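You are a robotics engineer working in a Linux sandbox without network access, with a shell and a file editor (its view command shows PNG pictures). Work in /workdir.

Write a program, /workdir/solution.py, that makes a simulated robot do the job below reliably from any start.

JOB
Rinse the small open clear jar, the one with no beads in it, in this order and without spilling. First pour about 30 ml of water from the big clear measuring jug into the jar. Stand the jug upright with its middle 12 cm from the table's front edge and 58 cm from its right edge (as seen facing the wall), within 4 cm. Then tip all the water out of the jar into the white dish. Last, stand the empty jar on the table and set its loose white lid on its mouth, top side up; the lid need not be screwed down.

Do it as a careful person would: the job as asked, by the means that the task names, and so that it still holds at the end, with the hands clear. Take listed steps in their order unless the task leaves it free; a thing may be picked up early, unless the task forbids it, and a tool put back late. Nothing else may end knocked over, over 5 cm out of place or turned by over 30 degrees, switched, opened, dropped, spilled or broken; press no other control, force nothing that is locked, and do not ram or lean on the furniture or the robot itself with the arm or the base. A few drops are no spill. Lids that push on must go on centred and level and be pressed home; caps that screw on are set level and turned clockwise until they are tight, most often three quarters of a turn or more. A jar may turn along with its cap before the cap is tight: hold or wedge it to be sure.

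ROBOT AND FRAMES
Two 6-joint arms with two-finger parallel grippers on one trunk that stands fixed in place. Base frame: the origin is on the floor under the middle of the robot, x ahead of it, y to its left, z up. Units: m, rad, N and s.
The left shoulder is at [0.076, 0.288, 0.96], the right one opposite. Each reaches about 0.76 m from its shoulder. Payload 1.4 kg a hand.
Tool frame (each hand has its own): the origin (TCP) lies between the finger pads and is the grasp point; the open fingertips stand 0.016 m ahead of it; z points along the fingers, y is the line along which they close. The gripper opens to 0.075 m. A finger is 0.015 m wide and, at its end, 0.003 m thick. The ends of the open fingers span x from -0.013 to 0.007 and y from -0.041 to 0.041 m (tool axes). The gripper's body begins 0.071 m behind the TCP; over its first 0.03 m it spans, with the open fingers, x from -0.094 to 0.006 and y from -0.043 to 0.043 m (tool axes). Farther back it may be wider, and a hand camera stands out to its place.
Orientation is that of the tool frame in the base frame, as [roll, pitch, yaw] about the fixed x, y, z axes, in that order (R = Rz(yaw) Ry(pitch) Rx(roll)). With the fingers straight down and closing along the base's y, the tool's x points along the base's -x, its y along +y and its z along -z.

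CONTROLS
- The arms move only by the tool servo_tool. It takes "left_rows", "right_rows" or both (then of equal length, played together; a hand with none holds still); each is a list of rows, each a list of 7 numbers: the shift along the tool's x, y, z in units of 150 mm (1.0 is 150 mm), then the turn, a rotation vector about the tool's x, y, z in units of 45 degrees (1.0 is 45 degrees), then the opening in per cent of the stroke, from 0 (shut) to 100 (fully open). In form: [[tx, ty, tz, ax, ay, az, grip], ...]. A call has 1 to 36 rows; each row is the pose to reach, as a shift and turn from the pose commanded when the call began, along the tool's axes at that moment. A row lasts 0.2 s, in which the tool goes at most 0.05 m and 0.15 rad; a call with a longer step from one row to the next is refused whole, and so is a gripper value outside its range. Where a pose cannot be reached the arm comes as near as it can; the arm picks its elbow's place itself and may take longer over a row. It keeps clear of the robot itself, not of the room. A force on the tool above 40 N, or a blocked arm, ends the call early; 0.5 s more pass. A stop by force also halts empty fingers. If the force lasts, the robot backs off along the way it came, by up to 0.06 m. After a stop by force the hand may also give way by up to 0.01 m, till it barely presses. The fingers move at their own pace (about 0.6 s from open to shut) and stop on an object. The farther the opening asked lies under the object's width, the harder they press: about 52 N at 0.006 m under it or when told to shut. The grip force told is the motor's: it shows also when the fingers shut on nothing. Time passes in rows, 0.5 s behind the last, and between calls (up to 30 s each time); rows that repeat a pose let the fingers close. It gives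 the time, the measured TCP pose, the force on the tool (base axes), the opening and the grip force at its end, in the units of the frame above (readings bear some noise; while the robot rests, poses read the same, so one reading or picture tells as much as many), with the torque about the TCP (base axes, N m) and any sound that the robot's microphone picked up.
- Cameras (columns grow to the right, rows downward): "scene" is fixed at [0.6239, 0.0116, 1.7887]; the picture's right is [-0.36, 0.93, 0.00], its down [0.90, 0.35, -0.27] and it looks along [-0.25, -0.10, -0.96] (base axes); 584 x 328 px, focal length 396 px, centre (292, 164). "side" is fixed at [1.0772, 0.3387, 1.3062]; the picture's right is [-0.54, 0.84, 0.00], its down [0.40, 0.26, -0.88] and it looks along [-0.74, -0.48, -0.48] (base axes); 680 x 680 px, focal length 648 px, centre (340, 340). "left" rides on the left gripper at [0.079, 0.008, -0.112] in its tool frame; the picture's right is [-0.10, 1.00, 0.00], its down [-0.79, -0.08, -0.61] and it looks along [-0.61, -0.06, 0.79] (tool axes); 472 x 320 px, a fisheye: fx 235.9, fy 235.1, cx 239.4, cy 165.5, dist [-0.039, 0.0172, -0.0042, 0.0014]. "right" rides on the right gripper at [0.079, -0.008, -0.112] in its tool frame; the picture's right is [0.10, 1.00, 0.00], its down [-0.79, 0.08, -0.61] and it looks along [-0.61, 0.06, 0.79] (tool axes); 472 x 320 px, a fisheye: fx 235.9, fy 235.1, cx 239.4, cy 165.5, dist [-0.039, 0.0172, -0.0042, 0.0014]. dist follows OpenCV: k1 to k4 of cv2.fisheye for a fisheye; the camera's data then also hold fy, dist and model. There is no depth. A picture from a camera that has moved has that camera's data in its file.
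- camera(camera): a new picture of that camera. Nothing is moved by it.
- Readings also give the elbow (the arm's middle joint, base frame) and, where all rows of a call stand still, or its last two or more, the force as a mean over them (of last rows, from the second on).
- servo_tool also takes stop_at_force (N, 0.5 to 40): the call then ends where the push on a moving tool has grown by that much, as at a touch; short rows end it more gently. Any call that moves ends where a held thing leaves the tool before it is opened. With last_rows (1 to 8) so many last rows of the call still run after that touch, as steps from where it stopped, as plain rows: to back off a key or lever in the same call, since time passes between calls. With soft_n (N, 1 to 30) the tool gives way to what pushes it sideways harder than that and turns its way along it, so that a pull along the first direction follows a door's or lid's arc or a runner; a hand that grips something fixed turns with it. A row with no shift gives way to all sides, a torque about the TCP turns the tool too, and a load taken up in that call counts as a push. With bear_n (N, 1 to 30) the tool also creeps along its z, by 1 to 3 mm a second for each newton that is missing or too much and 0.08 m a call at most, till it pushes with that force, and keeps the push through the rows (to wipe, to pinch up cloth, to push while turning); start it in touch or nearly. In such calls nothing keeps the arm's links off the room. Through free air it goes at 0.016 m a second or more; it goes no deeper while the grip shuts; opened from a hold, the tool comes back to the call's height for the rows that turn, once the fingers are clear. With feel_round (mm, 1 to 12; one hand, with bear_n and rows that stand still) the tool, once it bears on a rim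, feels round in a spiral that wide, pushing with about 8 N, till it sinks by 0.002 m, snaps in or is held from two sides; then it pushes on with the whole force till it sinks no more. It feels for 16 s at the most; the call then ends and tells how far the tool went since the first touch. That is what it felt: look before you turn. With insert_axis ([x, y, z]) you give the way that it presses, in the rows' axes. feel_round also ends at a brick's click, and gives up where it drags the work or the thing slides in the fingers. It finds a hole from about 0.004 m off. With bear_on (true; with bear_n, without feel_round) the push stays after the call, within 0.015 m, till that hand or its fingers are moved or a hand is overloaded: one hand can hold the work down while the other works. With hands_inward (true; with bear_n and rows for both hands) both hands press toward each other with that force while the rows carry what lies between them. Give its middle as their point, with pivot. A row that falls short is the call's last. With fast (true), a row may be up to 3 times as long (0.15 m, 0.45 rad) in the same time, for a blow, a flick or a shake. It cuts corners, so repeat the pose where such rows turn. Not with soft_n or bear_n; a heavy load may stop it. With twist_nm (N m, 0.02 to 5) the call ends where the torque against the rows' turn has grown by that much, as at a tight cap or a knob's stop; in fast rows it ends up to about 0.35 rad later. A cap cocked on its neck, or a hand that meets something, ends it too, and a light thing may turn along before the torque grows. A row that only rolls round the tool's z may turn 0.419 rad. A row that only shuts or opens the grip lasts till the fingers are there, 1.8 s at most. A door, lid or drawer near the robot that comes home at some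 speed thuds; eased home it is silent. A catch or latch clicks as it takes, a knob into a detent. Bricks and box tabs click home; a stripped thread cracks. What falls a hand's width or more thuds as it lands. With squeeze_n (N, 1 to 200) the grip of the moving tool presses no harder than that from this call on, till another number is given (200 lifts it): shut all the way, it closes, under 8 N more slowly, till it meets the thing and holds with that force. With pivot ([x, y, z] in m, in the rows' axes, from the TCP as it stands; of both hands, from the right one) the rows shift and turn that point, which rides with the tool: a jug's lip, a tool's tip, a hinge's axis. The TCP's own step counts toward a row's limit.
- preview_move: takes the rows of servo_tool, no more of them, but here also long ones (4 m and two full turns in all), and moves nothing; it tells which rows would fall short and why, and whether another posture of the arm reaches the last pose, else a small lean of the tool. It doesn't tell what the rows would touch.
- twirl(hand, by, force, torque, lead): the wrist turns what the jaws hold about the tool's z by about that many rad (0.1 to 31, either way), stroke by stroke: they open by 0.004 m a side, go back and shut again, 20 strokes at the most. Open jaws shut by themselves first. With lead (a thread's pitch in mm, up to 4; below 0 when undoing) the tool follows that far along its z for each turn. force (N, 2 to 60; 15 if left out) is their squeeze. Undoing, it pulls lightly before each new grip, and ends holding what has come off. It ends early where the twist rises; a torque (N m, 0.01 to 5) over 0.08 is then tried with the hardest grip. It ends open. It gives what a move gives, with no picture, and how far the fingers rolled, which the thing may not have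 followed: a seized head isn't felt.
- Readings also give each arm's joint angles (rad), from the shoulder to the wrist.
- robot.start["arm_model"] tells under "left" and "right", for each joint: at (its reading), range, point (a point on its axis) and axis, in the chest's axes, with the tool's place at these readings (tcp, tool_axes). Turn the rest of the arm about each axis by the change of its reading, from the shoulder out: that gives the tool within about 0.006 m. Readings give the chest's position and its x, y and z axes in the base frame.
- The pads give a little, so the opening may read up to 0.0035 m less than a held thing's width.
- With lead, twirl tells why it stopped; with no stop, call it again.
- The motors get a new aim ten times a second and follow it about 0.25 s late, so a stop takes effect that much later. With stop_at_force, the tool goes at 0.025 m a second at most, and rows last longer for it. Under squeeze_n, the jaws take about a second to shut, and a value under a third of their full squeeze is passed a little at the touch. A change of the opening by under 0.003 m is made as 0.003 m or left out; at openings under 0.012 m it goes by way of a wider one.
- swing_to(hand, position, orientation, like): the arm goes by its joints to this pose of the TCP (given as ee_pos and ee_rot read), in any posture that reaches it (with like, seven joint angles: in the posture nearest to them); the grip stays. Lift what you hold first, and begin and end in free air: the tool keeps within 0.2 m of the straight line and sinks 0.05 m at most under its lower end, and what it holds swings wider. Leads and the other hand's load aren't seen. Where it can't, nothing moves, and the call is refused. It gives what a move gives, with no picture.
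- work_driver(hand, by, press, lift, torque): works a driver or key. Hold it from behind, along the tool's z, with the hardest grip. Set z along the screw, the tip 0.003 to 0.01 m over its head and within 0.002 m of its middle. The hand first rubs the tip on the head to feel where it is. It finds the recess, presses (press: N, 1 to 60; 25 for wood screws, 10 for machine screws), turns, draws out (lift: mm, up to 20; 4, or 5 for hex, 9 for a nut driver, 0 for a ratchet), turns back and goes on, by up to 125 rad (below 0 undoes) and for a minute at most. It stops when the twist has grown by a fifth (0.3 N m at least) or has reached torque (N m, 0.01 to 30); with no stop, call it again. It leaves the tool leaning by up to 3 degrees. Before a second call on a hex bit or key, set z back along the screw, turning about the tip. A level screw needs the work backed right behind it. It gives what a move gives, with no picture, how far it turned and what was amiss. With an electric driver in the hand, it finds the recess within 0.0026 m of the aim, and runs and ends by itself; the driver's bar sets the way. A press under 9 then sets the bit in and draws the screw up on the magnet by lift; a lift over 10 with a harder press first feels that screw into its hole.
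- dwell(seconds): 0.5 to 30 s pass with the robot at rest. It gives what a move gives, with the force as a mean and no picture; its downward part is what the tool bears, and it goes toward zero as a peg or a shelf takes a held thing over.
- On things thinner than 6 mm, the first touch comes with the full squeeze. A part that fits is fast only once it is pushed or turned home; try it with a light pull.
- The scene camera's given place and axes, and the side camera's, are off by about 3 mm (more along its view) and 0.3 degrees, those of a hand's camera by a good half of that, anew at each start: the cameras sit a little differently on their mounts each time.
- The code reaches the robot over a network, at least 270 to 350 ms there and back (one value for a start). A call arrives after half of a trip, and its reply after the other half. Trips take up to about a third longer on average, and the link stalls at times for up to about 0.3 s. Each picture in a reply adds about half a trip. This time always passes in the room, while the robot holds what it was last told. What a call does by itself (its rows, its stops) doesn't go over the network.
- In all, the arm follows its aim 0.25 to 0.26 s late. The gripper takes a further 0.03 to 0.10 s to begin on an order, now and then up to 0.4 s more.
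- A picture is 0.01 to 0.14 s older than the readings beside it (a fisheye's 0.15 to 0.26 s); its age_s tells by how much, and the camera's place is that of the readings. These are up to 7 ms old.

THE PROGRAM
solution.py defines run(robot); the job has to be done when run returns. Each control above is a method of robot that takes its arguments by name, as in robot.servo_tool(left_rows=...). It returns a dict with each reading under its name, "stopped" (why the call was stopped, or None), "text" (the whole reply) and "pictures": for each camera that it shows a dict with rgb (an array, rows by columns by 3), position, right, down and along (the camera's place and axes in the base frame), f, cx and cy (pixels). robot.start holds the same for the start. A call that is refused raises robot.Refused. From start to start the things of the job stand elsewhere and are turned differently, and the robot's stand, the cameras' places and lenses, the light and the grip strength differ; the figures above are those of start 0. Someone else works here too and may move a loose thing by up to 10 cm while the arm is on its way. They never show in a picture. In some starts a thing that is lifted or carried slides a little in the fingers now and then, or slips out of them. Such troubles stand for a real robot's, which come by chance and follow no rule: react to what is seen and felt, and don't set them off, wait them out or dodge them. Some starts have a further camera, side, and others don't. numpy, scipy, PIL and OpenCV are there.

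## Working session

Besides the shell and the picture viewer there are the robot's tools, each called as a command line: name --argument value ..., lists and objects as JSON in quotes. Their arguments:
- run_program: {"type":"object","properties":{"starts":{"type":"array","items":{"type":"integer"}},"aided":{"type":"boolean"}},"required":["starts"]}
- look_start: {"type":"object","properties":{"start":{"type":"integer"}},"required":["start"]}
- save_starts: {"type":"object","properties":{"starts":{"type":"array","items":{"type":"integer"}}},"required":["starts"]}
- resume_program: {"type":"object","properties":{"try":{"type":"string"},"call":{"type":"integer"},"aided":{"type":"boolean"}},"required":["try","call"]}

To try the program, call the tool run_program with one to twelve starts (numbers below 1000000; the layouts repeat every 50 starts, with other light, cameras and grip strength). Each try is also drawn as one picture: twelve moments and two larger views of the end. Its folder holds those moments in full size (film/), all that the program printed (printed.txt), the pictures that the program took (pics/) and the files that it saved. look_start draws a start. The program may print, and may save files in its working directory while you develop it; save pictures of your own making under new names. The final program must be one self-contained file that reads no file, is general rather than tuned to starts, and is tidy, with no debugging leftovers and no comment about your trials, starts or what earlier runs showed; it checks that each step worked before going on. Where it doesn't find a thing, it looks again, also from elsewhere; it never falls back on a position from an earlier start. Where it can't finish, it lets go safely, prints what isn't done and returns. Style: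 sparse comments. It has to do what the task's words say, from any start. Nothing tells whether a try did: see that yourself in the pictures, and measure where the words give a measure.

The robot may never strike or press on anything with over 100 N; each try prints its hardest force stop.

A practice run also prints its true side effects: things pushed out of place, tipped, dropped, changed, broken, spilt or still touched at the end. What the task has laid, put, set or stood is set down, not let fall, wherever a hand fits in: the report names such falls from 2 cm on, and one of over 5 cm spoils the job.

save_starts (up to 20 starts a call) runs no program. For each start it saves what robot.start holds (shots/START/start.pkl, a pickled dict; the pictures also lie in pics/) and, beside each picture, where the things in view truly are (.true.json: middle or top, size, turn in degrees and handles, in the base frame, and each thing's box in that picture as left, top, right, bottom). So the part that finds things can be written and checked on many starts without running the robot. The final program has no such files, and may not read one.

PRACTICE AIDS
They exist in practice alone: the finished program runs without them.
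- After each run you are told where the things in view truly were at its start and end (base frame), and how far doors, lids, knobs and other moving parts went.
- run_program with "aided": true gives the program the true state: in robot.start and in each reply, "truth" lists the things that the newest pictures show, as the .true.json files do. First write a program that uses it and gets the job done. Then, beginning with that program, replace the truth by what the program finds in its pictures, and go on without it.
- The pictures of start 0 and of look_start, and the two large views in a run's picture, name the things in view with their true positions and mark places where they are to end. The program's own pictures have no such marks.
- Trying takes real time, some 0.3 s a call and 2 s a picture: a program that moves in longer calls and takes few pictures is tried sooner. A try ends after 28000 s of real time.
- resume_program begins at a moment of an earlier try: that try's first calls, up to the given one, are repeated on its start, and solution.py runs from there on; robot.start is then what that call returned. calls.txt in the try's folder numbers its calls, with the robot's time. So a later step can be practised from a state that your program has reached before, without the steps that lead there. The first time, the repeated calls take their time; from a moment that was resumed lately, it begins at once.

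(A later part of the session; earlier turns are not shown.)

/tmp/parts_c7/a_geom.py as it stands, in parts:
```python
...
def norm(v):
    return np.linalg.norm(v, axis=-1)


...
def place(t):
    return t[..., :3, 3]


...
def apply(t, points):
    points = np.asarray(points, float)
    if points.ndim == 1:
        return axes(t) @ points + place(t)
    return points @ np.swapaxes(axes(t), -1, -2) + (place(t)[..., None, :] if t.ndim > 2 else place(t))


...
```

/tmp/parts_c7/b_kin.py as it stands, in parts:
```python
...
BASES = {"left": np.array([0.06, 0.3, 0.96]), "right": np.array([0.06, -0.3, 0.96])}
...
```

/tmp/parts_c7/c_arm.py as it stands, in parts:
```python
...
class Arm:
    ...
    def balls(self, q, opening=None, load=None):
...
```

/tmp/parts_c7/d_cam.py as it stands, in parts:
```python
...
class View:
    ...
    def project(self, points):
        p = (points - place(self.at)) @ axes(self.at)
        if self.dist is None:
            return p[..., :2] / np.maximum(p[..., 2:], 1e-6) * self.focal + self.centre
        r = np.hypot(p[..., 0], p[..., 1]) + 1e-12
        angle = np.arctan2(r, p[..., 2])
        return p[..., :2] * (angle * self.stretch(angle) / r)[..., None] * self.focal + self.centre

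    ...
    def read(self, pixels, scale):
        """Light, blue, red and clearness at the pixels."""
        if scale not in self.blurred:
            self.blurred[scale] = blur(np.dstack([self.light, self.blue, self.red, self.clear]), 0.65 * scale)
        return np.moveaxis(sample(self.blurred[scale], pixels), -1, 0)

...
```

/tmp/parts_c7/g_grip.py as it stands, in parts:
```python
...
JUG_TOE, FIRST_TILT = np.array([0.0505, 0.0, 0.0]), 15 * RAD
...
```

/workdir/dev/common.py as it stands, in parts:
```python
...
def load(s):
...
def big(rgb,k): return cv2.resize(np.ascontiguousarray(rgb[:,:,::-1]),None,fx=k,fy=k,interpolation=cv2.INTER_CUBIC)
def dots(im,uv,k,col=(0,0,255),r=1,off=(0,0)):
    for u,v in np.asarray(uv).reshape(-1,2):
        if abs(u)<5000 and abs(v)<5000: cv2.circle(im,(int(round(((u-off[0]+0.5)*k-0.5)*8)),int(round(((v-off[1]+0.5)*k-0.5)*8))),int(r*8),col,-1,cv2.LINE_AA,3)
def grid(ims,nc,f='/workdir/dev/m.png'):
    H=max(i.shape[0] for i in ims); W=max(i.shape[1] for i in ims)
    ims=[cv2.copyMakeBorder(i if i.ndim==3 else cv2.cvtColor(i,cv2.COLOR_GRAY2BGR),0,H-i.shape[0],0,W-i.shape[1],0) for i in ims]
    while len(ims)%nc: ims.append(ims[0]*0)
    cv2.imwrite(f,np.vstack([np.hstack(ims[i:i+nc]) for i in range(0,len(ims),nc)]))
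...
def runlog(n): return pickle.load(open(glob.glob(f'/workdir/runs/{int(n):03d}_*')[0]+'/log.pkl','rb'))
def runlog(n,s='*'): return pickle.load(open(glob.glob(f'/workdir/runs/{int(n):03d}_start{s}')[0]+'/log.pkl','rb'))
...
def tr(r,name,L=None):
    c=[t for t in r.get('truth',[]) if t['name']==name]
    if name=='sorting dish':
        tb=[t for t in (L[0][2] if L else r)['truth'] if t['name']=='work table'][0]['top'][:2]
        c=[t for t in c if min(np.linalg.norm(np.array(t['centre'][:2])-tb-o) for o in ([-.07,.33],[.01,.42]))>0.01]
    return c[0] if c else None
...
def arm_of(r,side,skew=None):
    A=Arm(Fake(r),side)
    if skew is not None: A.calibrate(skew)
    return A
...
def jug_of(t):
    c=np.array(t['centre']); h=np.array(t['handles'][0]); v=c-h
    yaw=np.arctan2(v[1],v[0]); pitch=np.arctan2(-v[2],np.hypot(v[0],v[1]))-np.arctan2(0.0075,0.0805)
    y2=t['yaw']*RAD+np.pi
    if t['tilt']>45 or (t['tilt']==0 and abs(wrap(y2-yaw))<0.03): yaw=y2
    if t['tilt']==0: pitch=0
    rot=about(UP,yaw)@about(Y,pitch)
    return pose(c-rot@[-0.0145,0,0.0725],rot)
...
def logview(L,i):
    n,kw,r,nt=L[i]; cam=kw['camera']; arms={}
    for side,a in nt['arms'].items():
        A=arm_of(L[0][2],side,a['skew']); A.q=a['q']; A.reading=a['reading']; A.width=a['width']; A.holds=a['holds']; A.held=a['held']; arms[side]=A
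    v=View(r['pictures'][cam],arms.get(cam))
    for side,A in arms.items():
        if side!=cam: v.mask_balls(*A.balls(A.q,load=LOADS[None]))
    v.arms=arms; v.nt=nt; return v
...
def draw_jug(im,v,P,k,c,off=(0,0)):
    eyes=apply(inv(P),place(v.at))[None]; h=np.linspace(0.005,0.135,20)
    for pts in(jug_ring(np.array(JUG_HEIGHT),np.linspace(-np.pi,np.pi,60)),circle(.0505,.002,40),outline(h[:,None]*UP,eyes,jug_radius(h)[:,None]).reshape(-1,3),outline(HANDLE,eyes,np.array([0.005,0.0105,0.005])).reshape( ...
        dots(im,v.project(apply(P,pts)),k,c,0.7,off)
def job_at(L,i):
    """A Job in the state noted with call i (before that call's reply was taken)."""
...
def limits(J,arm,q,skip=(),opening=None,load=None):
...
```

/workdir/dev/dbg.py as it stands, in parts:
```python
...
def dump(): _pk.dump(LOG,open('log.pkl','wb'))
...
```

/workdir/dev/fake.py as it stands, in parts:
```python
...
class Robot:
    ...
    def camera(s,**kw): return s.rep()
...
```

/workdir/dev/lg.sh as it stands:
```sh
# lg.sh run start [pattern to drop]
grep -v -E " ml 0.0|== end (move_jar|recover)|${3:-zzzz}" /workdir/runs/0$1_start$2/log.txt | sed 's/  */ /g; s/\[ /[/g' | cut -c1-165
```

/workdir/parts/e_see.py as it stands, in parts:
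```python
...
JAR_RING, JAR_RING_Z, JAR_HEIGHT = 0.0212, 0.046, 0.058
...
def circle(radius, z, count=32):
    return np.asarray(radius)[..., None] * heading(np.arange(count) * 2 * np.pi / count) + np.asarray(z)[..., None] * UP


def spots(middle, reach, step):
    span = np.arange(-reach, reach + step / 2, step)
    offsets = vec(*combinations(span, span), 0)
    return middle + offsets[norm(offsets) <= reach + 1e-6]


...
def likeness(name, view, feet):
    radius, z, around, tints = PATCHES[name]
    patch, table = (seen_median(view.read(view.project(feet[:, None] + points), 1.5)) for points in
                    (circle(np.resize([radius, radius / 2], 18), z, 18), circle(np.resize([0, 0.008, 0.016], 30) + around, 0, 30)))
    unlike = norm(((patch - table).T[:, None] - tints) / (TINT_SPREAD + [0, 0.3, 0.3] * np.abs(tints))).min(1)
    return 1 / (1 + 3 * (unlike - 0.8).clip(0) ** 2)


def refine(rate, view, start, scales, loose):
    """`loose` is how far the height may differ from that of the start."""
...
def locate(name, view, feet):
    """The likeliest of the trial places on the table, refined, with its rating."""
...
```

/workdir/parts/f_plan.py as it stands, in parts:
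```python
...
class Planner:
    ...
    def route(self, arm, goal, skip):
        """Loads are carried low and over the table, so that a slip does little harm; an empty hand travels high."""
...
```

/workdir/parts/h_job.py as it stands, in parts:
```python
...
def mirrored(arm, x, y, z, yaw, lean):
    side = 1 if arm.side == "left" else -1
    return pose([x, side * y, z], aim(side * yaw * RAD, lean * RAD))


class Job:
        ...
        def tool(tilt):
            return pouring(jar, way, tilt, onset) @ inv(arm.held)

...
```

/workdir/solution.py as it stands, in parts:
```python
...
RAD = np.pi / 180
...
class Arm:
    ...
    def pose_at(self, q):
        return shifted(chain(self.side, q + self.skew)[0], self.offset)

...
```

run_program --starts '[0,2,3,4,6,7]' --aided true

```text
start 0: the program ran to its end; ended at 397 s after 175 calls; force stops 0; side effects: none; picture: runs/026_start0/film.png
truly, at the start (base frame, m): water jug middle [0.561, -0.297, 0.832], turned -95.0 degrees; spare bead jar middle [0.619, 0.098, 0.789], turned -128.0 degrees; work table top [0.8, 0.0, 0.76], turned -90.0 degrees; sorting dish middle [0.476, 0.191, 0.772], turned -60.0 degrees; jar lid middle [0.5, 0.1, 0.766], turned -90.0 degrees
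truly, at the end (base frame, m): water jug middle [0.513, -0.161, 0.832], turned -153.0 degrees; spare bead jar middle [0.483, 0.013, 0.789], turned -116.0 degrees; work table top [0.8, 0.0, 0.76], turned -90.0 degrees; sorting dish middle [0.476, 0.191, 0.772], turned -60.0 degrees; jar lid middle [0.483, 0.013, 0.818], turned -88.0 degrees
truly, parts that move: round-nose pliers handle turns from 0 (shut) to 15 (open) degrees: -0 at the start, -0 to -0 on the way, -0 at the end; cleaner time key slides from 0 (shut) to 2 (open) mm: -0 at the start, -0 to -0 on the way, -0 at the end; bead drop turns from -125 (shut) to 125 (open) degrees: -101.1 at the start, -101.1 to -101.1 on the way, -101.1 at the end; bead drop turns from -125 (shut) to 125 (open) degrees: -101.1 at the start, -101.1 to -101.1 on the way, -101.1 at the end; bead drop turns from -125 (shut) to 125 (open) degrees: -67.2 at the start, -67.2 to -67.2 on the way, -67.2 at the end; cleaner start key slides from 0 (shut) to 2 (open) mm: -0 at the start, -0 to -0 on the way, -0 at the end; kitchen scale tare button slides from 0 (shut) to 2 (open) mm: -0 at the start, -0 to -0 on the way, -0 at the end
About 28 ml are in the jar.
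Done.

start 2: the program ran to its end; ended at 379 s after 175 calls; force stops 0; side effects: none; picture: runs/026_start2/film.png
truly, at the start (base frame, m): water jug middle [0.443, -0.232, 0.832], turned 102.0 degrees; spare bead jar middle [0.414, -0.03, 0.789], turned 21.0 degrees; work table top [0.7, 0.0, 0.76], turned -90.0 degrees; sorting dish middle [0.48, 0.215, 0.772], turned -10.0 degrees; jar lid middle [0.4, 0.1, 0.766], turned -90.0 degrees; sorting dish middle [0.63, 0.33, 0.772], turned -90.0 degrees; head pin middle [0.618, 0.214, 0.761], turned 160.0 degrees; head pin middle [0.622, 0.214, 0.761], turned 164.0 degrees; head pin middle [0.626, 0.213, 0.761], turned 169.0 degrees; head pin middle [0.631, 0.213, 0.761], turned 174.0 degrees; head pin middle [0.635, 0.216, 0.761], turned 178.0 degrees; head pin middle [0.639, 0.213, 0.761], turned -178.0 degrees; head pin middle [0.643, 0.214, 0.761], turned -174.0 degrees; head pin middle [0.647, 0.213, 0.761], turned -169.0 degrees; head pin middle [0.651, 0.215, 0.761], turned -165.0 degrees
truly, at the end (base frame, m): water jug middle [0.421, -0.155, 0.832], turned -119.0 degrees; spare bead jar middle [0.379, 0.019, 0.789], turned -39.0 degrees; work table top [0.7, 0.0, 0.76], turned -90.0 degrees; sorting dish middle [0.48, 0.215, 0.772], turned -10.0 degrees; jar lid middle [0.379, 0.019, 0.818], turned -90.0 degrees
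truly, parts that move: kitchen scale tare button slides from 0 (shut) to 2 (open) mm: -0 at the start, -0 to -0 on the way, -0 at the end; round-nose pliers handle turns from 0 (shut) to 15 (open) degrees: -0 at the start, -0 to -0 on the way, -0 at the end; bead drop turns from -125 (shut) to 125 (open) degrees: -101.1 at the start, -101.1 to -101.1 on the way, -101.1 at the end; cleaner start key slides from 0 (shut) to 2 (open) mm: -0 at the start, -0 to -0 on the way, -0 at the end
About 28 ml are in the jar.
Done.

start 3: the program ran to its end; ended at 500 s after 209 calls; force stops 0; side effects: none; picture: runs/026_start3/film.png
truly, at the start (base frame, m): water jug middle [0.489, -0.247, 0.832], turned 69.0 degrees; spare bead jar middle [0.396, 0.013, 0.789], turned 83.0 degrees; work table top [0.75, 0.0, 0.76], turned -90.0 degrees; sorting dish middle [0.491, 0.235, 0.772], turned -151.0 degrees; jar lid middle [0.45, 0.1, 0.766], turned -90.0 degrees; sorting dish middle [0.68, 0.33, 0.772], turned -90.0 degrees; kitchen scale tare button middle [0.624, 0.565, 0.779], slid to -0.0 (shut 0.0, open 0.002); round-nose pliers handle middle [0.632, -0.105, 0.766], turned to -0.0 degrees (shut 0.0, open 15.0); sorting dish middle [0.76, 0.42, 0.772], turned -90.0 degrees; round-nose pliers middle [0.657, -0.101, 0.766], turned -90.0 degrees; brass bangle middle [0.72, -0.42, 0.762], turned -90.0 degrees
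truly, at the end (base frame, m): water jug middle [0.474, -0.172, 0.832], turned -119.0 degrees; spare bead jar middle [0.427, 0.02, 0.789], turned 33.0 degrees; work table top [0.75, 0.0, 0.76], turned -90.0 degrees; sorting dish middle [0.491, 0.235, 0.772], turned -151.0 degrees; jar lid middle [0.513, 0.044, 0.766], turned -46.0 degrees
truly, parts that move: kitchen scale tare button slides from 0 (shut) to 2 (open) mm: -0 at the start, -0 to -0 on the way, -0 at the end; round-nose pliers handle turns from 0 (shut) to 15 (open) degrees: -0 at the start, -0 to -0 on the way, -0 at the end; bead drop turns from -125 (shut) to 125 (open) degrees: -101.1 at the start, -101.1 to -101.1 on the way, -101.1 at the end; flat-nose pliers handle turns from 0 (shut) to 24 (open) degrees: -0 at the start, -0 to -0 on the way, -0 at the end; cleaner time key slides from 0 (shut) to 2 (open) mm: -0 at the start, -0 to -0 on the way, -0 at the end
About 32 ml are in the jar.
While setting the lid on the jar: the lid is not on the jar.
While setting the lid on the jar: the lid was not found.
While setting the lid on the jar: the lid was not found.
While setting the lid on the jar: the lid was not found.
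While setting the lid on the jar: the lid was not found.
While setting the lid on the jar: the lid was not found.
Not done: setting the lid on the jar.

start 4: the program ran to its end; ended at 414 s after 192 calls; force stops 0; side effects: none; picture: runs/026_start4/film.png
truly, at the start (base frame, m): water jug middle [0.374, -0.233, 0.832], turned 109.0 degrees; spare bead jar middle [0.528, 0.059, 0.789], turned 50.0 degrees; work table top [0.7, 0.05, 0.76], turned -90.0 degrees; sorting dish middle [0.507, 0.331, 0.772], turned 164.0 degrees; jar lid middle [0.4, 0.15, 0.766], turned -90.0 degrees; brass bangle middle [0.67, -0.37, 0.762], turned -90.0 degrees; steel bangle middle [0.7, -0.285, 0.762], turned -90.0 degrees; sponge middle [0.63, -0.48, 0.776]; round-nose pliers handle middle [0.582, -0.055, 0.766], turned to -0.0 degrees (shut 0.0, open 15.0); round-nose pliers middle [0.607, -0.051, 0.766], turned -90.0 degrees; gift box lid middle [0.82, -0.31, 0.781], turned -90.0 degrees; gift box middle [0.82, -0.31, 0.773], turned -90.0 degrees; phone middle [0.822, -0.104, 0.764], turned -105.0 degrees; cleaner start key middle [0.836, -0.516, 0.802], slid to -0.0 (shut 0.0, open 0.002); flat-nose pliers middle [0.789, -0.014, 0.765], turned -90.0 degrees; flat-nose pliers handle middle [0.784, 0.025, 0.764], turned to -0.0 degrees (shut 0.0, open 24.0)
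truly, at the end (base frame, m): water jug middle [0.419, -0.108, 0.832], turned -120.0 degrees; spare bead jar middle [0.463, 0.079, 0.789], turned -5.0 degrees; work table top [0.7, 0.05, 0.76], turned -90.0 degrees; sorting dish middle [0.507, 0.331, 0.772], turned 164.0 degrees; jar lid middle [0.463, 0.079, 0.818], turned -91.0 degrees
truly, parts that move: round-nose pliers handle turns from 0 (shut) to 15 (open) degrees: -0 at the start, -0 to -0 on the way, -0 at the end; cleaner start key slides from 0 (shut) to 2 (open) mm: -0 at the start, -0 to -0 on the way, -0 at the end; flat-nose pliers handle turns from 0 (shut) to 24 (open) degrees: -0 at the start, -0 to -0 on the way, -0 at the end; bead drop turns from -125 (shut) to 125 (open) degrees: -101.1 at the start, -101.1 to -101.1 on the way, -101.1 at the end; bead drop turns from -125 (shut) to 125 (open) degrees: 101 at the start, 101 to 101 on the way, 101 at the end; bead drop turns from -125 (shut) to 125 (open) degrees: -101.1 at the start, -101.1 to -101.1 on the way, -101.1 at the end; bead drop turns from -125 (shut) to 133 (open) degrees: 125.6 at the start, 125.6 to 125.6 on the way, 125.6 at the end; kitchen scale tare button slides from 0 (shut) to 2 (open) mm: -0 at the start, -0 to -0 on the way, -0 at the end
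About 29 ml are in the jar.
Done.

start 6: the program ran to its end; ended at 200 s after 75 calls; force stops 0; side effects: none; picture: runs/026_start6/film.png
truly, at the start (base frame, m): water jug middle [0.549, -0.159, 0.832], turned -83.0 degrees; spare bead jar middle [0.523, 0.066, 0.789], turned 48.0 degrees; work table top [0.75, 0.1, 0.76], turned -90.0 degrees; sorting dish middle [0.539, 0.314, 0.772], turned 61.0 degrees; jar lid middle [0.45, 0.2, 0.766], turned -90.0 degrees; sponge middle [0.68, -0.43, 0.776]; brass bangle middle [0.72, -0.32, 0.762], turned -90.0 degrees; steel bangle middle [0.75, -0.235, 0.762], turned -90.0 degrees; round-nose pliers handle middle [0.632, -0.005, 0.766], turned to -0.0 degrees (shut 0.0, open 15.0); round-nose pliers middle [0.657, -0.001, 0.766], turned -90.0 degrees
truly, at the end (base frame, m): water jug middle [0.453, -0.051, 0.832], turned -121.0 degrees; spare bead jar middle [0.5, 0.059, 0.789], turned 48.0 degrees; work table top [0.75, 0.1, 0.76], turned -90.0 degrees; sorting dish middle [0.539, 0.314, 0.772], turned 61.0 degrees; jar lid middle [0.45, 0.2, 0.766], turned -90.0 degrees; sponge middle [0.68, -0.43, 0.776]
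truly, parts that move: round-nose pliers handle turns from 0 (shut) to 15 (open) degrees: -0 at the start, -0 to -0 on the way, -0 at the end; cleaner time key slides from 0 (shut) to 2 (open) mm: -0 at the start, -0 to -0 on the way, -0 at the end; cleaner start key slides from 0 (shut) to 2 (open) mm: -0 at the start, -0 to -0 on the way, -0 at the end; bead drop turns from -125 (shut) to 125 (open) degrees: -101.1 at the start, -101.1 to -101.1 on the way, -101.1 at the end
While pouring 30 ml into the jar: the jug was not seen beside the jar.
While pouring 30 ml into the jar: the right arm stopped: out of reach.
While pouring 30 ml into the jar: the right arm stopped: out of reach.
While pouring 30 ml into the jar: the right arm stopped: out of reach.
While pouring 30 ml into the jar: the right arm stopped: out of reach.
While pouring 30 ml into the jar: the right arm stopped: out of reach.
While pouring 30 ml into the jar: the right arm stopped: out of reach.
While pouring 30 ml into the jar: the right arm stopped: out of reach.
Not done: pouring 30 ml into the jar; standing the jug; emptying the jar into the dish; setting the lid on the jar.

start 7: the program ran to its end; ended at 149 s after 50 calls; force stops 0; side effects: none; picture: runs/026_start7/film.png
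truly, at the start (base frame, m): water jug middle [0.533, -0.205, 0.832], turned -49.0 degrees; spare bead jar middle [0.548, 0.087, 0.789], turned -175.0 degrees; work table top [0.7, 0.1, 0.76], turned -90.0 degrees; sorting dish middle [0.532, 0.225, 0.772], turned -100.0 degrees; jar lid middle [0.4, 0.2, 0.766], turned -90.0 degrees; sponge middle [0.63, -0.43, 0.776]; brass bangle middle [0.67, -0.32, 0.762], turned -90.0 degrees; steel bangle middle [0.7, -0.235, 0.762], turned -90.0 degrees; round-nose pliers handle middle [0.582, -0.005, 0.766], turned to -0.0 degrees (shut 0.0, open 15.0); round-nose pliers middle [0.607, -0.001, 0.766], turned -90.0 degrees; gift box lid middle [0.82, -0.26, 0.781], turned -90.0 degrees; gift box middle [0.82, -0.26, 0.773], turned -90.0 degrees
truly, at the end (base frame, m): water jug middle [0.533, -0.205, 0.832], turned -49.0 degrees; spare bead jar middle [0.548, 0.087, 0.789], turned -175.0 degrees; work table top [0.7, 0.1, 0.76], turned -90.0 degrees; sorting dish middle [0.532, 0.225, 0.772], turned -100.0 degrees; jar lid middle [0.4, 0.2, 0.766], turned -90.0 degrees
truly, parts that move: round-nose pliers handle turns from 0 (shut) to 15 (open) degrees: -0 at the start, -0 to -0 on the way, -0 at the end; cleaner time key slides from 0 (shut) to 2 (open) mm: -0 at the start, -0 to -0 on the way, -0 at the end; cleaner start key slides from 0 (shut) to 2 (open) mm: -0 at the start, -0 to -0 on the way, -0 at the end
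While pouring 30 ml into the jar: the jug is not where it was.
While pouring 30 ml into the jar: the jug is not where it was.
While pouring 30 ml into the jar: the jug is not where it was.
While pouring 30 ml into the jar: the jug is not where it was.
While pouring 30 ml into the jar: the jug is not where it was.
While pouring 30 ml into the jar: the jug is not where it was.
Not done: pouring 30 ml into the jar; standing the jug; emptying the jar into the dish; setting the lid on the jar.
```

```bash
cd /workdir; bash dev/lg.sh 26 3 " ml " | sed -n '/end empty/,$p' | head -14; echo ---; bash dev/lg.sh 26 6 " ml " | tail -n +3 | head -30; echo ---; bash dev/lg.sh 26 7 | head -8
```

```text
143 t304 == end empty
145 t310 confirm lid True 0.67 [-5.2 0. 1.2]
146 t314 reach lid track [1.5 -1.1 2.7]
147 t314 lid_seen [0.67] [-6.2 -0.2 1.1] tilt 0.0 z 1.1 like 0.72 ('true', array([23., 80., 0.]), 0)
149 t319 lift lid left w 0.0440 weight 0.0 track [-2.6 1.1 -4.2]
151 t323 lid_seen [0.5] [-5.6 -0.4 2.5] tilt 0.6 z 90.5 like 0.07 ('true', array([3., -6., 88.]), 1)
151 t323 confirm jar True 0.41 [-3.5 -2.3 -0.2]
156 t333 set_lid jar [-4. -1.9 0.9]
157 t333 lid_seen [0.43] [-92.2 -28. 42. ] tilt 3.9 z 41.1 like 0.09 ('true', array([86., 24., 0.]), 180)
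157 t333 TROUBLE in cap : the lid is not on the jar
159 t340 survey {'jug': [1.0, 6.0, 0.0], 'jar': [-4.0, -2.0, 1.0]}
168 t372 TROUBLE in cap : the lid was not found
169 t372 survey {'jug': [1.0, 6.0, 0.0], 'jar': [-4.0, -2.0, 1.0]}
178 t404 TROUBLE in cap : the lid was not found
---
16 t42 confirm jug True 0.60 [1.1 3.9 2.1]
18 t46 confirm jug True 0.64 [-0.2 2.6 0.8]
18 t46 jug [-0.9 0.4 2.1] yaw 0.3 level 0.0388 onset 61.0
21 t60 confirm jar True 0.51 [0.3 -5.1 1.9]
22 t64 reach jar track [1.5 0.3 1.3]
24 t69 lift jar left w 0.0443 weight 0.0 track [-2.7 2. -8.4]
28 t77 set_down [500. 55. 760.]
32 t95 reach jug track [0.9 0.6 2.3]
35 t101 lift jug right w 0.0068 weight 5.8 track [2.5 1.5 3.7]
40 t116 set_down [546.3 -144.2 761.6]
42 t120 confirm jug True 0.58 [1.3 3.2 1.7]
44 t124 confirm jug True 0.64 [0.2 1.9 0.1]
44 t124 jug [-2.2 2.7 1.7] yaw 0.6 level 0.0391 onset 60.6
44 t124 == end turn_jug
46 t131 confirm jar True 0.63 [-2.2 3.2 0. ]
48 t138 confirm jar True 0.52 [0.3 -6. 1.1]
50 t142 confirm jar True 0.51 [0.1 -5.9 3.1]
50 t142 watch_jar [0.2 -6.1 3.1]
53 t153 reach jug track [-1.1 0.4 -0.4]
56 t159 lift jug right w 0.0196 weight 6.0 track [3.2 1.8 6.9]
59 t164 TROUBLE in watch_jug : the jug was not seen beside the jar
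67 t186 set_down [445. -40. 760.]
69 t193 !! None recover/park
69 t193 TROUBLE in recover : the right arm stopped: out of reach
70 t194 !! None recover/park
70 t194 TROUBLE in recover : the right arm stopped: out of reach
71 t196 !! None recover/park
71 t196 TROUBLE in recover : the right arm stopped: out of reach
72 t197 !! None recover/park
72 t197 TROUBLE in recover : the right arm stopped: out of reach
---
14 t33 survey {'jar': [-1.0, 1.0, -0.0], 'lid': [-0.0, -1.0, 0.0], 'dish': [-1.0, -1.0, -1.0], 'jug': [0.0, 3.0, 0.0]}
14 t33 skew [-2.4 0.1 0.3] [2.4 2.3 -3.1] edges 0.301 -0.649
16 t40 TROUBLE in confirm : the jug is not where it was
18 t45 survey {'jar': [-1.0, 1.0, -0.0], 'lid': [-0.0, -1.0, 0.0], 'dish': [-1.0, -1.0, -1.0], 'jug': [0.0, 3.0, 0.0]}
20 t52 TROUBLE in confirm : the jug is not where it was
22 t57 survey {'jar': [-1.0, 1.0, -0.0], 'lid': [-0.0, -1.0, 0.0], 'dish': [-1.0, -1.0, -1.0]}
30 t86 TROUBLE in confirm : the jug is not where it was
32 t91 survey {'jar': [-1.0, 1.0, -0.0], 'lid': [-0.0, -1.0, 0.0], 'dish': [-1.0, -1.0, -1.0], 'jug': [7.0, -8.0, -0.0]}
```

```bash
cd /workdir; cat > dev/t2.py <<'E'
exec(open('/workdir/dev/common.py').read())
ims=[]
L=runlog(26,3)
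for i in range(149,158):
    n,kw,r,nt=L[i]; print(i,n,nt['where'],np.array(r.get('left_ee_pos',[0])),r.get('left_gripper_width'),r.get('left_force'),[l for l in r['text'].split('\n') if 'sound' in l.lower()])
for i in (151,157):
    v=logview(L,i); im=big(v.rgb,1.2); dots(im,v.project(place(v.nt['things']['jar'])+circle(JAR_RING,JAR_RING_Z)),1.2); ims.append(im)
L=runlog(26,6); v=logview(L,59); im=big(v.rgb,1.2); A=v.arms['right']; draw_jug(im,v,A.tool@A.held,1.2,(0,0,255)); ims.append(im)
print([l for l in L[69][2]['text'].split('\n') if 'reach' in l],L[69][3]['arms']['right']['q'],L[69][3]['arms']['left']['q'])
L=runlog(26,7); v=logview(L,16); im=big(v.rgb,1.2); th=place(v.nt['things']['jug']); dots(im,v.project(th+circle(.05,.037)),1.2); ims.append(im)
f,s=locate('jug',v,spots(th,.024,.003)); print(f-th,s,likeness('jug',v,f[None]),refine(rate_water,v,th,(2.,1.),.004))
grid(ims,2)
E
python3 dev/t2.py
```

```text
149 servo_tool cap/set_lid/lift [0.4409 0.1025 0.7892] 0.044 [0.0, -0.4, -2.9] []
150 servo_tool cap/set_lid [0.4239 0.014  0.8696] 0.044 [6.3, -3.9, -1.0] []
151 camera cap/set_lid/see [0] None None []
152 servo_tool cap/set_lid [0.4254 0.0212 0.8515] 0.044 [-0.4, -0.4, 1.1] []
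153 servo_tool cap/set_lid [0.4255 0.023  0.8452] 0.044 [0.2, 0.7, 2.6] []
154 servo_tool cap/set_lid [0.4255 0.0225 0.8381] 0.044 [0.5, -1.4, 3.2] []
155 servo_tool cap/set_lid/let_go [0.4251 0.0223 0.8376] 0.07 [-0.4, 0.3, 2.6] []
156 servo_tool cap/set_lid/let_go [0.4241 0.0239 0.8957] 0.07 [-0.8, -0.1, -1.0] []
157 camera cap/centre_lid/see [0] None None []
["right hand out of reach, approached as far as the arm can: row 5 (row 5: the arm would meet the robot's body; short by 0.005 m and 0.017 rad)"] [-0.2497 -0.7244  2.7248  0.323   0.3882  0.1139] [ 0.9347 -0.1311  1.8504  1.2372  0.0141 -0.056 ]
[-0.0003 -0.0011 -0.0015] 0.3253082975013654 [0.5804] (array([ 0.5236, -0.1924,  0.7583]), 0.5605214331511886)
```

View /workdir/dev/m.png

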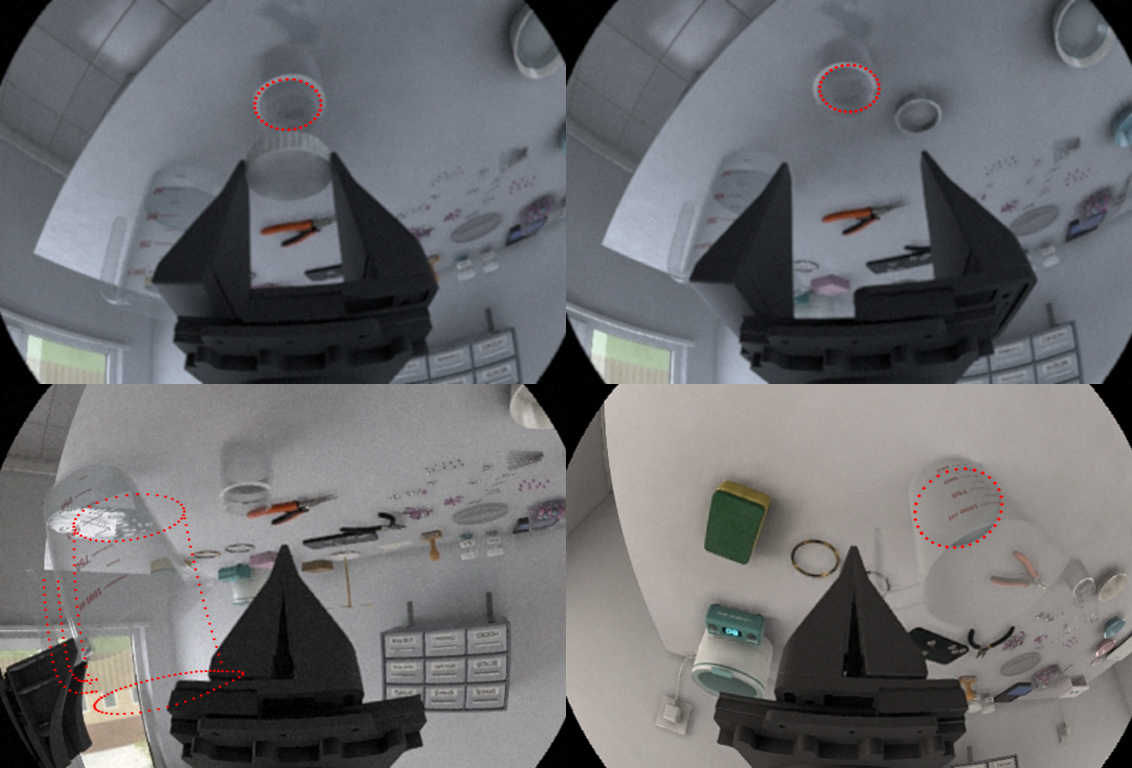

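```bash
cd /workdir; cat > dev/replay.py <<'E'
import sys,pickle,glob
run,s,a,b=map(int,sys.argv[1:5]); cams=sys.argv[5:] or ['left']
L=pickle.load(open(glob.glob(f'/workdir/runs/{run:03d}_start{s}')[0]+'/log.pkl','rb'))
calls=[(n,kw) for n,kw,r,nt in L[a:b+1] if n!='camera']
open('/workdir/solution.py','w').write('''import pickle
CALLS=%r
def run(robot):
    out=[]
    for n,kw in CALLS:
        r=getattr(robot,n)(**kw); out.append((n,kw,r,{}))
        for c in %r: out.append(('camera',{'camera':c},robot.camera(camera=c),{}))
    pickle.dump(out,open('log.pkl','wb'))
'''%(calls,cams))
E
python3 dev/replay.py 26 3 152 156; sed -n '150,158p' runs/026_start3/calls.txt | cut -c1-100; cat > dev/t2.py <<'E'
exec(open('/workdir/dev/common.py').read())
L=runlog(26,3)
for i in range(153,158):
    a=L[i][3]['arms']['left']; A=arm_of(L[0][2],'left',a['skew']); print(i-1,(place(a['tool'])-place(A.pose_at(L[i-1][3]['arms']['left']['goal'])))*1e3,(place(a['tool']@a['held'])-place(L[i][3]['things']['jar']))*1e3,np.arccos((a['tool']@a['held'])[2,2])/RAD)
E
python3 dev/t2.py
```

```text
150 323.1 s servo_tool
151 323.4 s camera
152 325.8 s servo_tool
153 327.5 s servo_tool
154 329.3 s servo_tool
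155 330.6 s servo_tool
156 333.4 s servo_tool
157 333.8 s camera
158 340.5 s servo_tool
152 [ 0.7755 -0.2509  1.5441] [ 0.8129 -0.275  71.5488] 0.12862986815746347
153 [0.892  1.5504 2.2456] [ 0.9508  1.5247 65.2524] 0.18464942486719957
154 [1.3077 1.5924 1.1384] [ 1.3663  1.6092 58.1429] 0.1708676392371534
155 [0.9532 1.457  0.6438] [ 0.9942  1.4397 57.6485] 0.12782548346561834
156 [-0.483   2.4655 -6.2955] [ -0.7173   2.649  115.676 ] 0.8593008341919148
```

resume_program --try "026_start3" --call 151 --aided true

```text
start 3: the program ran to its end; ended at 336 s after 10 calls; force stops 0; side effects: none; picture: runs/027_start3/film.png
truly, at the start (base frame, m): water jug middle [0.489, -0.247, 0.832], turned 69.0 degrees; spare bead jar middle [0.396, 0.013, 0.789], turned 83.0 degrees; work table top [0.75, 0.0, 0.76], turned -90.0 degrees; sorting dish middle [0.491, 0.235, 0.772], turned -151.0 degrees; jar lid middle [0.45, 0.1, 0.766], turned -90.0 degrees; sorting dish middle [0.68, 0.33, 0.772], turned -90.0 degrees; kitchen scale tare button middle [0.624, 0.565, 0.779], slid to -0.0 (shut 0.0, open 0.002); round-nose pliers handle middle [0.632, -0.105, 0.766], turned to -0.0 degrees (shut 0.0, open 15.0); sorting dish middle [0.76, 0.42, 0.772], turned -90.0 degrees; round-nose pliers middle [0.657, -0.101, 0.766], turned -90.0 degrees; brass bangle middle [0.72, -0.42, 0.762], turned -90.0 degrees
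truly, at the end (base frame, m): water jug middle [0.474, -0.172, 0.832], turned -119.0 degrees; spare bead jar middle [0.427, 0.02, 0.789], turned 33.0 degrees; work table top [0.75, 0.0, 0.76], turned -90.0 degrees; sorting dish middle [0.491, 0.235, 0.772], turned -151.0 degrees; jar lid middle [0.504, 0.034, 0.766], turned -15.0 degrees; round-nose pliers handle middle [0.632, -0.105, 0.766], turned to -0.0 degrees (shut 0.0, open 15.0); round-nose pliers middle [0.657, -0.101, 0.766], turned -90.0 degrees; sorting dish middle [0.68, 0.33, 0.772], turned -90.0 degrees; flat-nose pliers handle middle [0.834, -0.025, 0.764], turned to -0.0 degrees (shut 0.0, open 24.0); flat-nose pliers middle [0.839, -0.064, 0.765], turned -90.0 degrees
truly, parts that move: kitchen scale tare button slides from 0 (shut) to 2 (open) mm: -0 at the start, -0 to -0 on the way, -0 at the end; round-nose pliers handle turns from 0 (shut) to 15 (open) degrees: -0 at the start, -0 to -0 on the way, -0 at the end; flat-nose pliers handle turns from 0 (shut) to 24 (open) degrees: -0 at the start, -0 to -0 on the way, -0 at the end; cleaner time key slides from 0 (shut) to 2 (open) mm: -0 at the start, -0 to -0 on the way, -0 at the end
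```

```bash
cd /workdir; cat > dev/t2.py <<'E'
exec(open('/workdir/dev/common.py').read())
L=runlog(27,3); ims=[]
for n,kw,r,nt in L:
    if n=='camera':
        ims.append(big((255*(r['pictures']['left']['rgb'][20:190,150:340]/255.)**.7).astype('u1'),2)); a,b=tr(r,'jar lid'),tr(r,'spare bead jar'); print(a and (a['centre'],a['tilt']),b and (b['centre'],b['tilt']))
grid(ims,3)
E
python3 dev/t2.py
```

```text
([0.431, 0.02, 0.838], 0) ([0.427, 0.02, 0.789], 0)
([0.431, 0.021, 0.83], 0) ([0.427, 0.02, 0.789], 0)
([0.431, 0.022, 0.824], 0) ([0.427, 0.02, 0.789], 0)
([0.504, 0.034, 0.766], 180) ([0.427, 0.02, 0.789], 0)
([0.504, 0.034, 0.766], 180) ([0.427, 0.02, 0.789], 0)
```

View /workdir/dev/m.png

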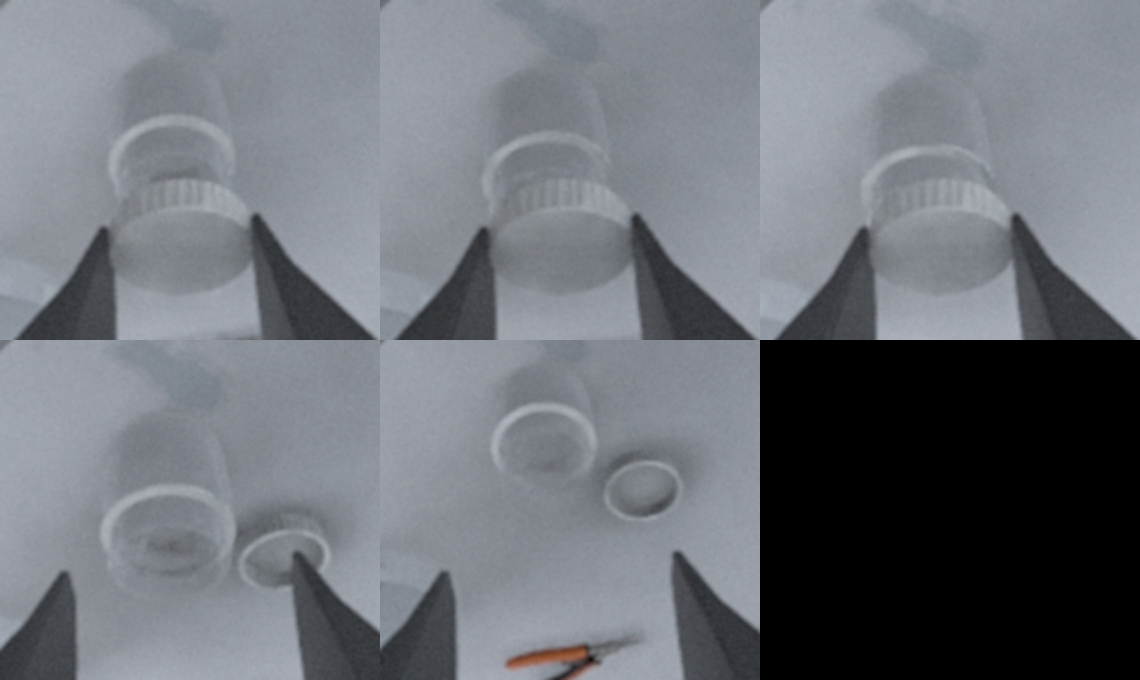

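```bash
cd /workdir; cat > dev/t2.py <<'E'
exec(open('/workdir/dev/common.py').read())
L=runlog(26,6)
for i in range(53,68):
    n,kw,r,nt=L[i]; a=L[i+1][3]['arms']['right']; t=tr(r,'water jug'); J=a['tool']@a['held']
    print(i,nt['where'][5:],len(kw.get('right_rows',[])),'w %.4f'%a['width'],r.get('right_force'),(place(a['tool'])*1e3).round(),'lag',((a['goal']-a['q'])/RAD).round(1),t and (t['centre'],t['tilt'],t['yaw']),t and (apply(jug_of(t),JUG_TOE)[2].round(3),apply(J,[-.0145,0,.0725]).round(3)))
E
python3 dev/t2.py; ls runs/026_start6/film | head -20
```

```text
53 reach_for 8 w 0.0604 [-1.2, -0.6, 0.5] [ 482. -189.  859.] lag [ 0.  -0.1 -0.2  0.4 -0.3 -0.1] ([0.536, -0.156, 0.832], 0, -145.0) (0.76, array([ 0.468, -0.147,  0.806]))
54 lift 1 w 0.0196 [-2.5, -2.8, 1.1] [ 482. -189.  859.] lag [-0.  -0.1 -0.2  0.3 -0.2  0.3] ([0.535, -0.154, 0.833], 0, -146.0) (0.76, array([ 0.533, -0.152,  0.834]))
55 lift 8 w 0.0196 [1.1, -1.0, -7.1] [ 485. -189.  862.] lag [-0.2 -3.8  0.3  4.   0.3  0.4] ([0.537, -0.154, 0.834], 0, -146.0) (0.762, array([ 0.536, -0.152,  0.838]))
56 lift 4 w 0.0196 [-0.2, -0.3, -8.2] [ 486. -188.  880.] lag [ 34.8 -27.8   2.5  39.7 -30.   -6.4] ([0.539, -0.154, 0.852], 1, -146.0) (0.781, array([ 0.538, -0.151,  0.856]))
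57 pour 16 w 0.0219 [1.7, -0.4, -5.9] [375. -55. 932.] lag [ 0.2  0.9  1.2  3.8  0.6 -0.6] ([0.403, -0.042, 0.853], 29, -143.0) (0.759, array([ 0.42 , -0.019,  0.898]))
58 pour 2 w 0.0219 [2.2, -0.6, -3.3] [374. -55. 933.] lag [-0.   1.1  1.2  3.6  0.7 -0.5] ([0.403, -0.042, 0.853], 29, -143.0) (0.759, array([ 0.419, -0.018,  0.898]))
59 pour/watch_jug/see 0 w 0.0219 None [374. -55. 933.] lag [-0.   1.1  1.2  3.6  0.7 -0.5] ([0.403, -0.042, 0.853], 29, -143.0) (0.759, array([ 0.419, -0.018,  0.898]))
60 er/park 0 w 0.0219 [1.7, -0.4, -5.1] [374. -55. 933.] lag [-26.2  26.7   3.9 -35.2  46.2  10.9] ([0.402, -0.042, 0.853], 29, -143.0) (0.759, array([ 0.419, -0.018,  0.898]))
61 er/put_aside/set_down 15 w 0.0217 [-5.6, -0.6, 4.5] [408. -95. 907.] lag [-0.5  6.7  0.5  1.3 -3.4  2. ] ([0.44, -0.053, 0.844], 13, -118.0) (0.761, array([ 0.438, -0.037,  0.889]))
62 er/put_aside/set_down 5 w 0.0217 [-0.8, -0.9, 7.7] [414. -97. 899.] lag [-0.1  1.6  0.7  8.5 -3.1  1.8] ([0.449, -0.05, 0.841], 9, -119.0) (0.763, array([ 0.446, -0.039,  0.883]))
63 er/put_aside/set_down 8 w 0.0219 [-1.1, -2.2, 11.1] [ 414. -103.  887.] lag [ 0.4  0.6  0.1  7.6 -1.8  2. ] ([0.452, -0.053, 0.835], 3, -120.0) (0.763, array([ 0.447, -0.047,  0.869]))
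64 er/put_aside/set_down 1 w 0.0222 [-1.6, -2.6, 9.6] [ 415. -105.  884.] lag [ 0.5  0.5  0.2  6.8 -1.2  1.1] ([0.453, -0.052, 0.833], 1, -121.0) (0.762, array([ 0.449, -0.049,  0.865]))
65 er/put_aside/set_down 2 w 0.0222 [-0.3, -1.9, 9.9] [ 415. -105.  884.] lag [ 0.5  0.5  0.1  6.9 -1.1  1.1] ([0.453, -0.052, 0.833], 1, -121.0) (0.762, array([ 0.449, -0.049,  0.865]))
66 er/put_aside/set_down/let_go 1 w 0.0602 [0.2, -0.3, 1.6] [ 395. -111.  842.] lag [ -6.9 -10.6   5.1   4.9   6.2   3.7] ([0.454, -0.051, 0.832], 0, -121.0) (0.76, array([ 0.425, -0.056,  0.815]))
67 er/put_aside/set_down/let_go 7 w 0.0602 [1.7, 1.7, -4.1] [ 373. -146.  854.] lag [-21.4 -60.1  -6.2  86.4 -27.4 -10.4] ([0.453, -0.051, 0.832], 0, -121.0) (0.76, array([ 0.403, -0.092,  0.826]))
00_0s.png
01_23s.png
02_34s.png
03_54s.png
04_67s.png
05_91s.png
06_99s.png
07_124s.png
08_132s.png
09_150s.png
10_172s.png
11_200s.png
```

```bash
cd /workdir; cat > dev/t2.py <<'E'
exec(open('/workdir/dev/common.py').read())
L=runlog(26,6)
for i in (69,70,71,72,73):
    a=L[i+1][3]['arms']['right']; A=arm_of(L[0][2],'right',a['skew']); c,r=A.balls(a['q'],0.0); k=np.argsort(norm(c-BASES['right'])-r)[:2]
    print(i,a['q'].round(2),place(a['tool']).round(3),k,(c[k]-BASES['right']).round(3).tolist(),[l[60:] for l in L[i][2]['text'].split('\n') if 'reach' in l])
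J=job_at(L,69); A=J.right; A.goal=L[68][3]['arms']['right']['q']; A.q=A.goal; path,e=J.planner.route(A,mirrored(A,0.2,0.5,1.0,52,11),()); print(path[::3].round(2)); limits(J,A,path)
print(L[0][2]['arm_model']['right'])
E
python3 dev/t2.py | cut -c1-900
```

```text
69 [-0.43 -0.72  2.65  0.5   0.38  0.16] [ 0.281 -0.336  0.919] [19 18] [[0.077, -0.033, -0.01], [0.107, -0.043, 0.024]] ["ow 5 (row 5: the arm would meet the robot's body; short by 0.005 m and 0.017 rad)"]
70 [-0.43 -0.72  2.65  0.5   0.38  0.16] [ 0.281 -0.336  0.919] [19 18] [[0.077, -0.033, -0.01], [0.107, -0.043, 0.024]] ["ow 1 (row 1: the arm would meet the robot's body; short by 0.009 m and 0.052 rad)"]
71 [-0.43 -0.72  2.65  0.5   0.38  0.16] [ 0.281 -0.336  0.919] [19 18] [[0.077, -0.033, -0.01], [0.107, -0.043, 0.024]] ["ow 1 (row 1: the arm would meet the robot's body; short by 0.009 m and 0.052 rad)"]
72 [-0.43 -0.72  2.65  0.5   0.38  0.16] [ 0.281 -0.336  0.919] [19 18] [[0.077, -0.033, -0.01], [0.107, -0.043, 0.024]] ["ow 1 (row 1: the arm would meet the robot's body; short by 0.009 m and 0.052 rad)"]
73 [-0.43 -0.72  2.65  0.5   0.38  0.16] [ 0.281 -0.336  0.919] [19 18] [[0.077, -0.033, -0.01], [0.107, -0.044, 0.024]] ["ow 1 (row 1: the arm would meet the robot's body; short by 0.009 m and 0.052 rad)"]
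[[ 0.12  0.31  2.82 -1.21  0.86  0.29]
 [ 0.12  0.06  2.79 -0.93  0.86  0.29]
 [ 0.13 -0.26  2.7  -0.51  0.81  0.27]
 [ 0.12 -0.44  2.73 -0.3   0.63  0.18]
 [ 0.02 -0.68  2.76  0.04  0.44  0.09]
 [-0.32 -0.8   2.67  0.49  0.4   0.14]
 [-0.74 -0.62  2.45  0.78  0.35  0.3 ]
 [-0.92 -0.38  2.18  0.95  0.18  0.27]
 [-0.97 -0.22  1.96  1.11  0.04  0.16]
 [-0.98 -0.16  1.87  1.19 -0.02  0.11]
 [-0.98 -0.16  1.87  1.2  -0.02  0.11]]
  things [  8   8   8   8  13  30  45  53  56  59  69  84 106 133 164 197 230 264 295 324 348 365 380 391 400 407 411 412 412 412 412 412]
   table [ 38  43  57  76  98 119 136 147 149 149 151 154 159 167 171 171 173 176 182 188 195 203 211 219 226 231 235 237 237 237 237 237]
 clutter [140 145 158 166 166 165 164 163 161 157 153 147 142 150 158 154 156 159 165 171 178 186 194 202 209 214 218 220 220 220 220 220]
   mount [43 48 62 81 81 99 96 86 73 56 38 17 20 28 37 49 62 58 65 54 56 64 72 80 87 92 96 98 98 98 98 98]
   other [506 506 505 506 507 508 510 510 511 512 514 516 516 514 504 482 456 437 429 431 438 448 459 469 478 484 489 490 491 491 491 491]
  margin [23 24 24 26 29 33 36 37 35 33 31 29 29 30 34 38 45 52 61 69 64 58 53 47 42 38 35 34 34 34 34 34]
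{'at': [-0.00471, 0.46513, 0.0, 1.62857, 1.03969, 1.56451, -0.00559], 'range': [[-2.58309, 3.01942], [-1.53589, 2.05949], [0.0, 0.0], [0.03491, 3.05433], [-1.53589, 1.53589], [0.03491, 3.10669], [-2.05949, 2.05949]], 'point': [[0.06, -0.3, -0.0409], [0.08, -0.3001, 0.0], [0.08, -0.3001, 0.0], [0.1984, -0.3006, 0.2359], [0.4406, -0.3018, 0.1656], [0.4807, -0.302, 0.0919], [0.4415, -0.3016, 0.0563]], 'axis': [[0.0, 0.0, 1.0], [0.0047, 1.0, 0.0], [0.0, 0.0, 0.0], [0.0047, 1.0, 0.0], [0.0047, 1.0, 0.0], [-1.0, 0.0047, -0.008], [0.008, 0.0063, -0.9999]], 'slides': [False, False, False, False, False, False, False], 'tcp': [0.3986, -0.3008, -0.0751], 'tool_axes': [[-1.0, -0.0008, -0.0081], [-0.0008, 1.0, 0.0063], [0.008, 0.0063, -0.9999]]}
```

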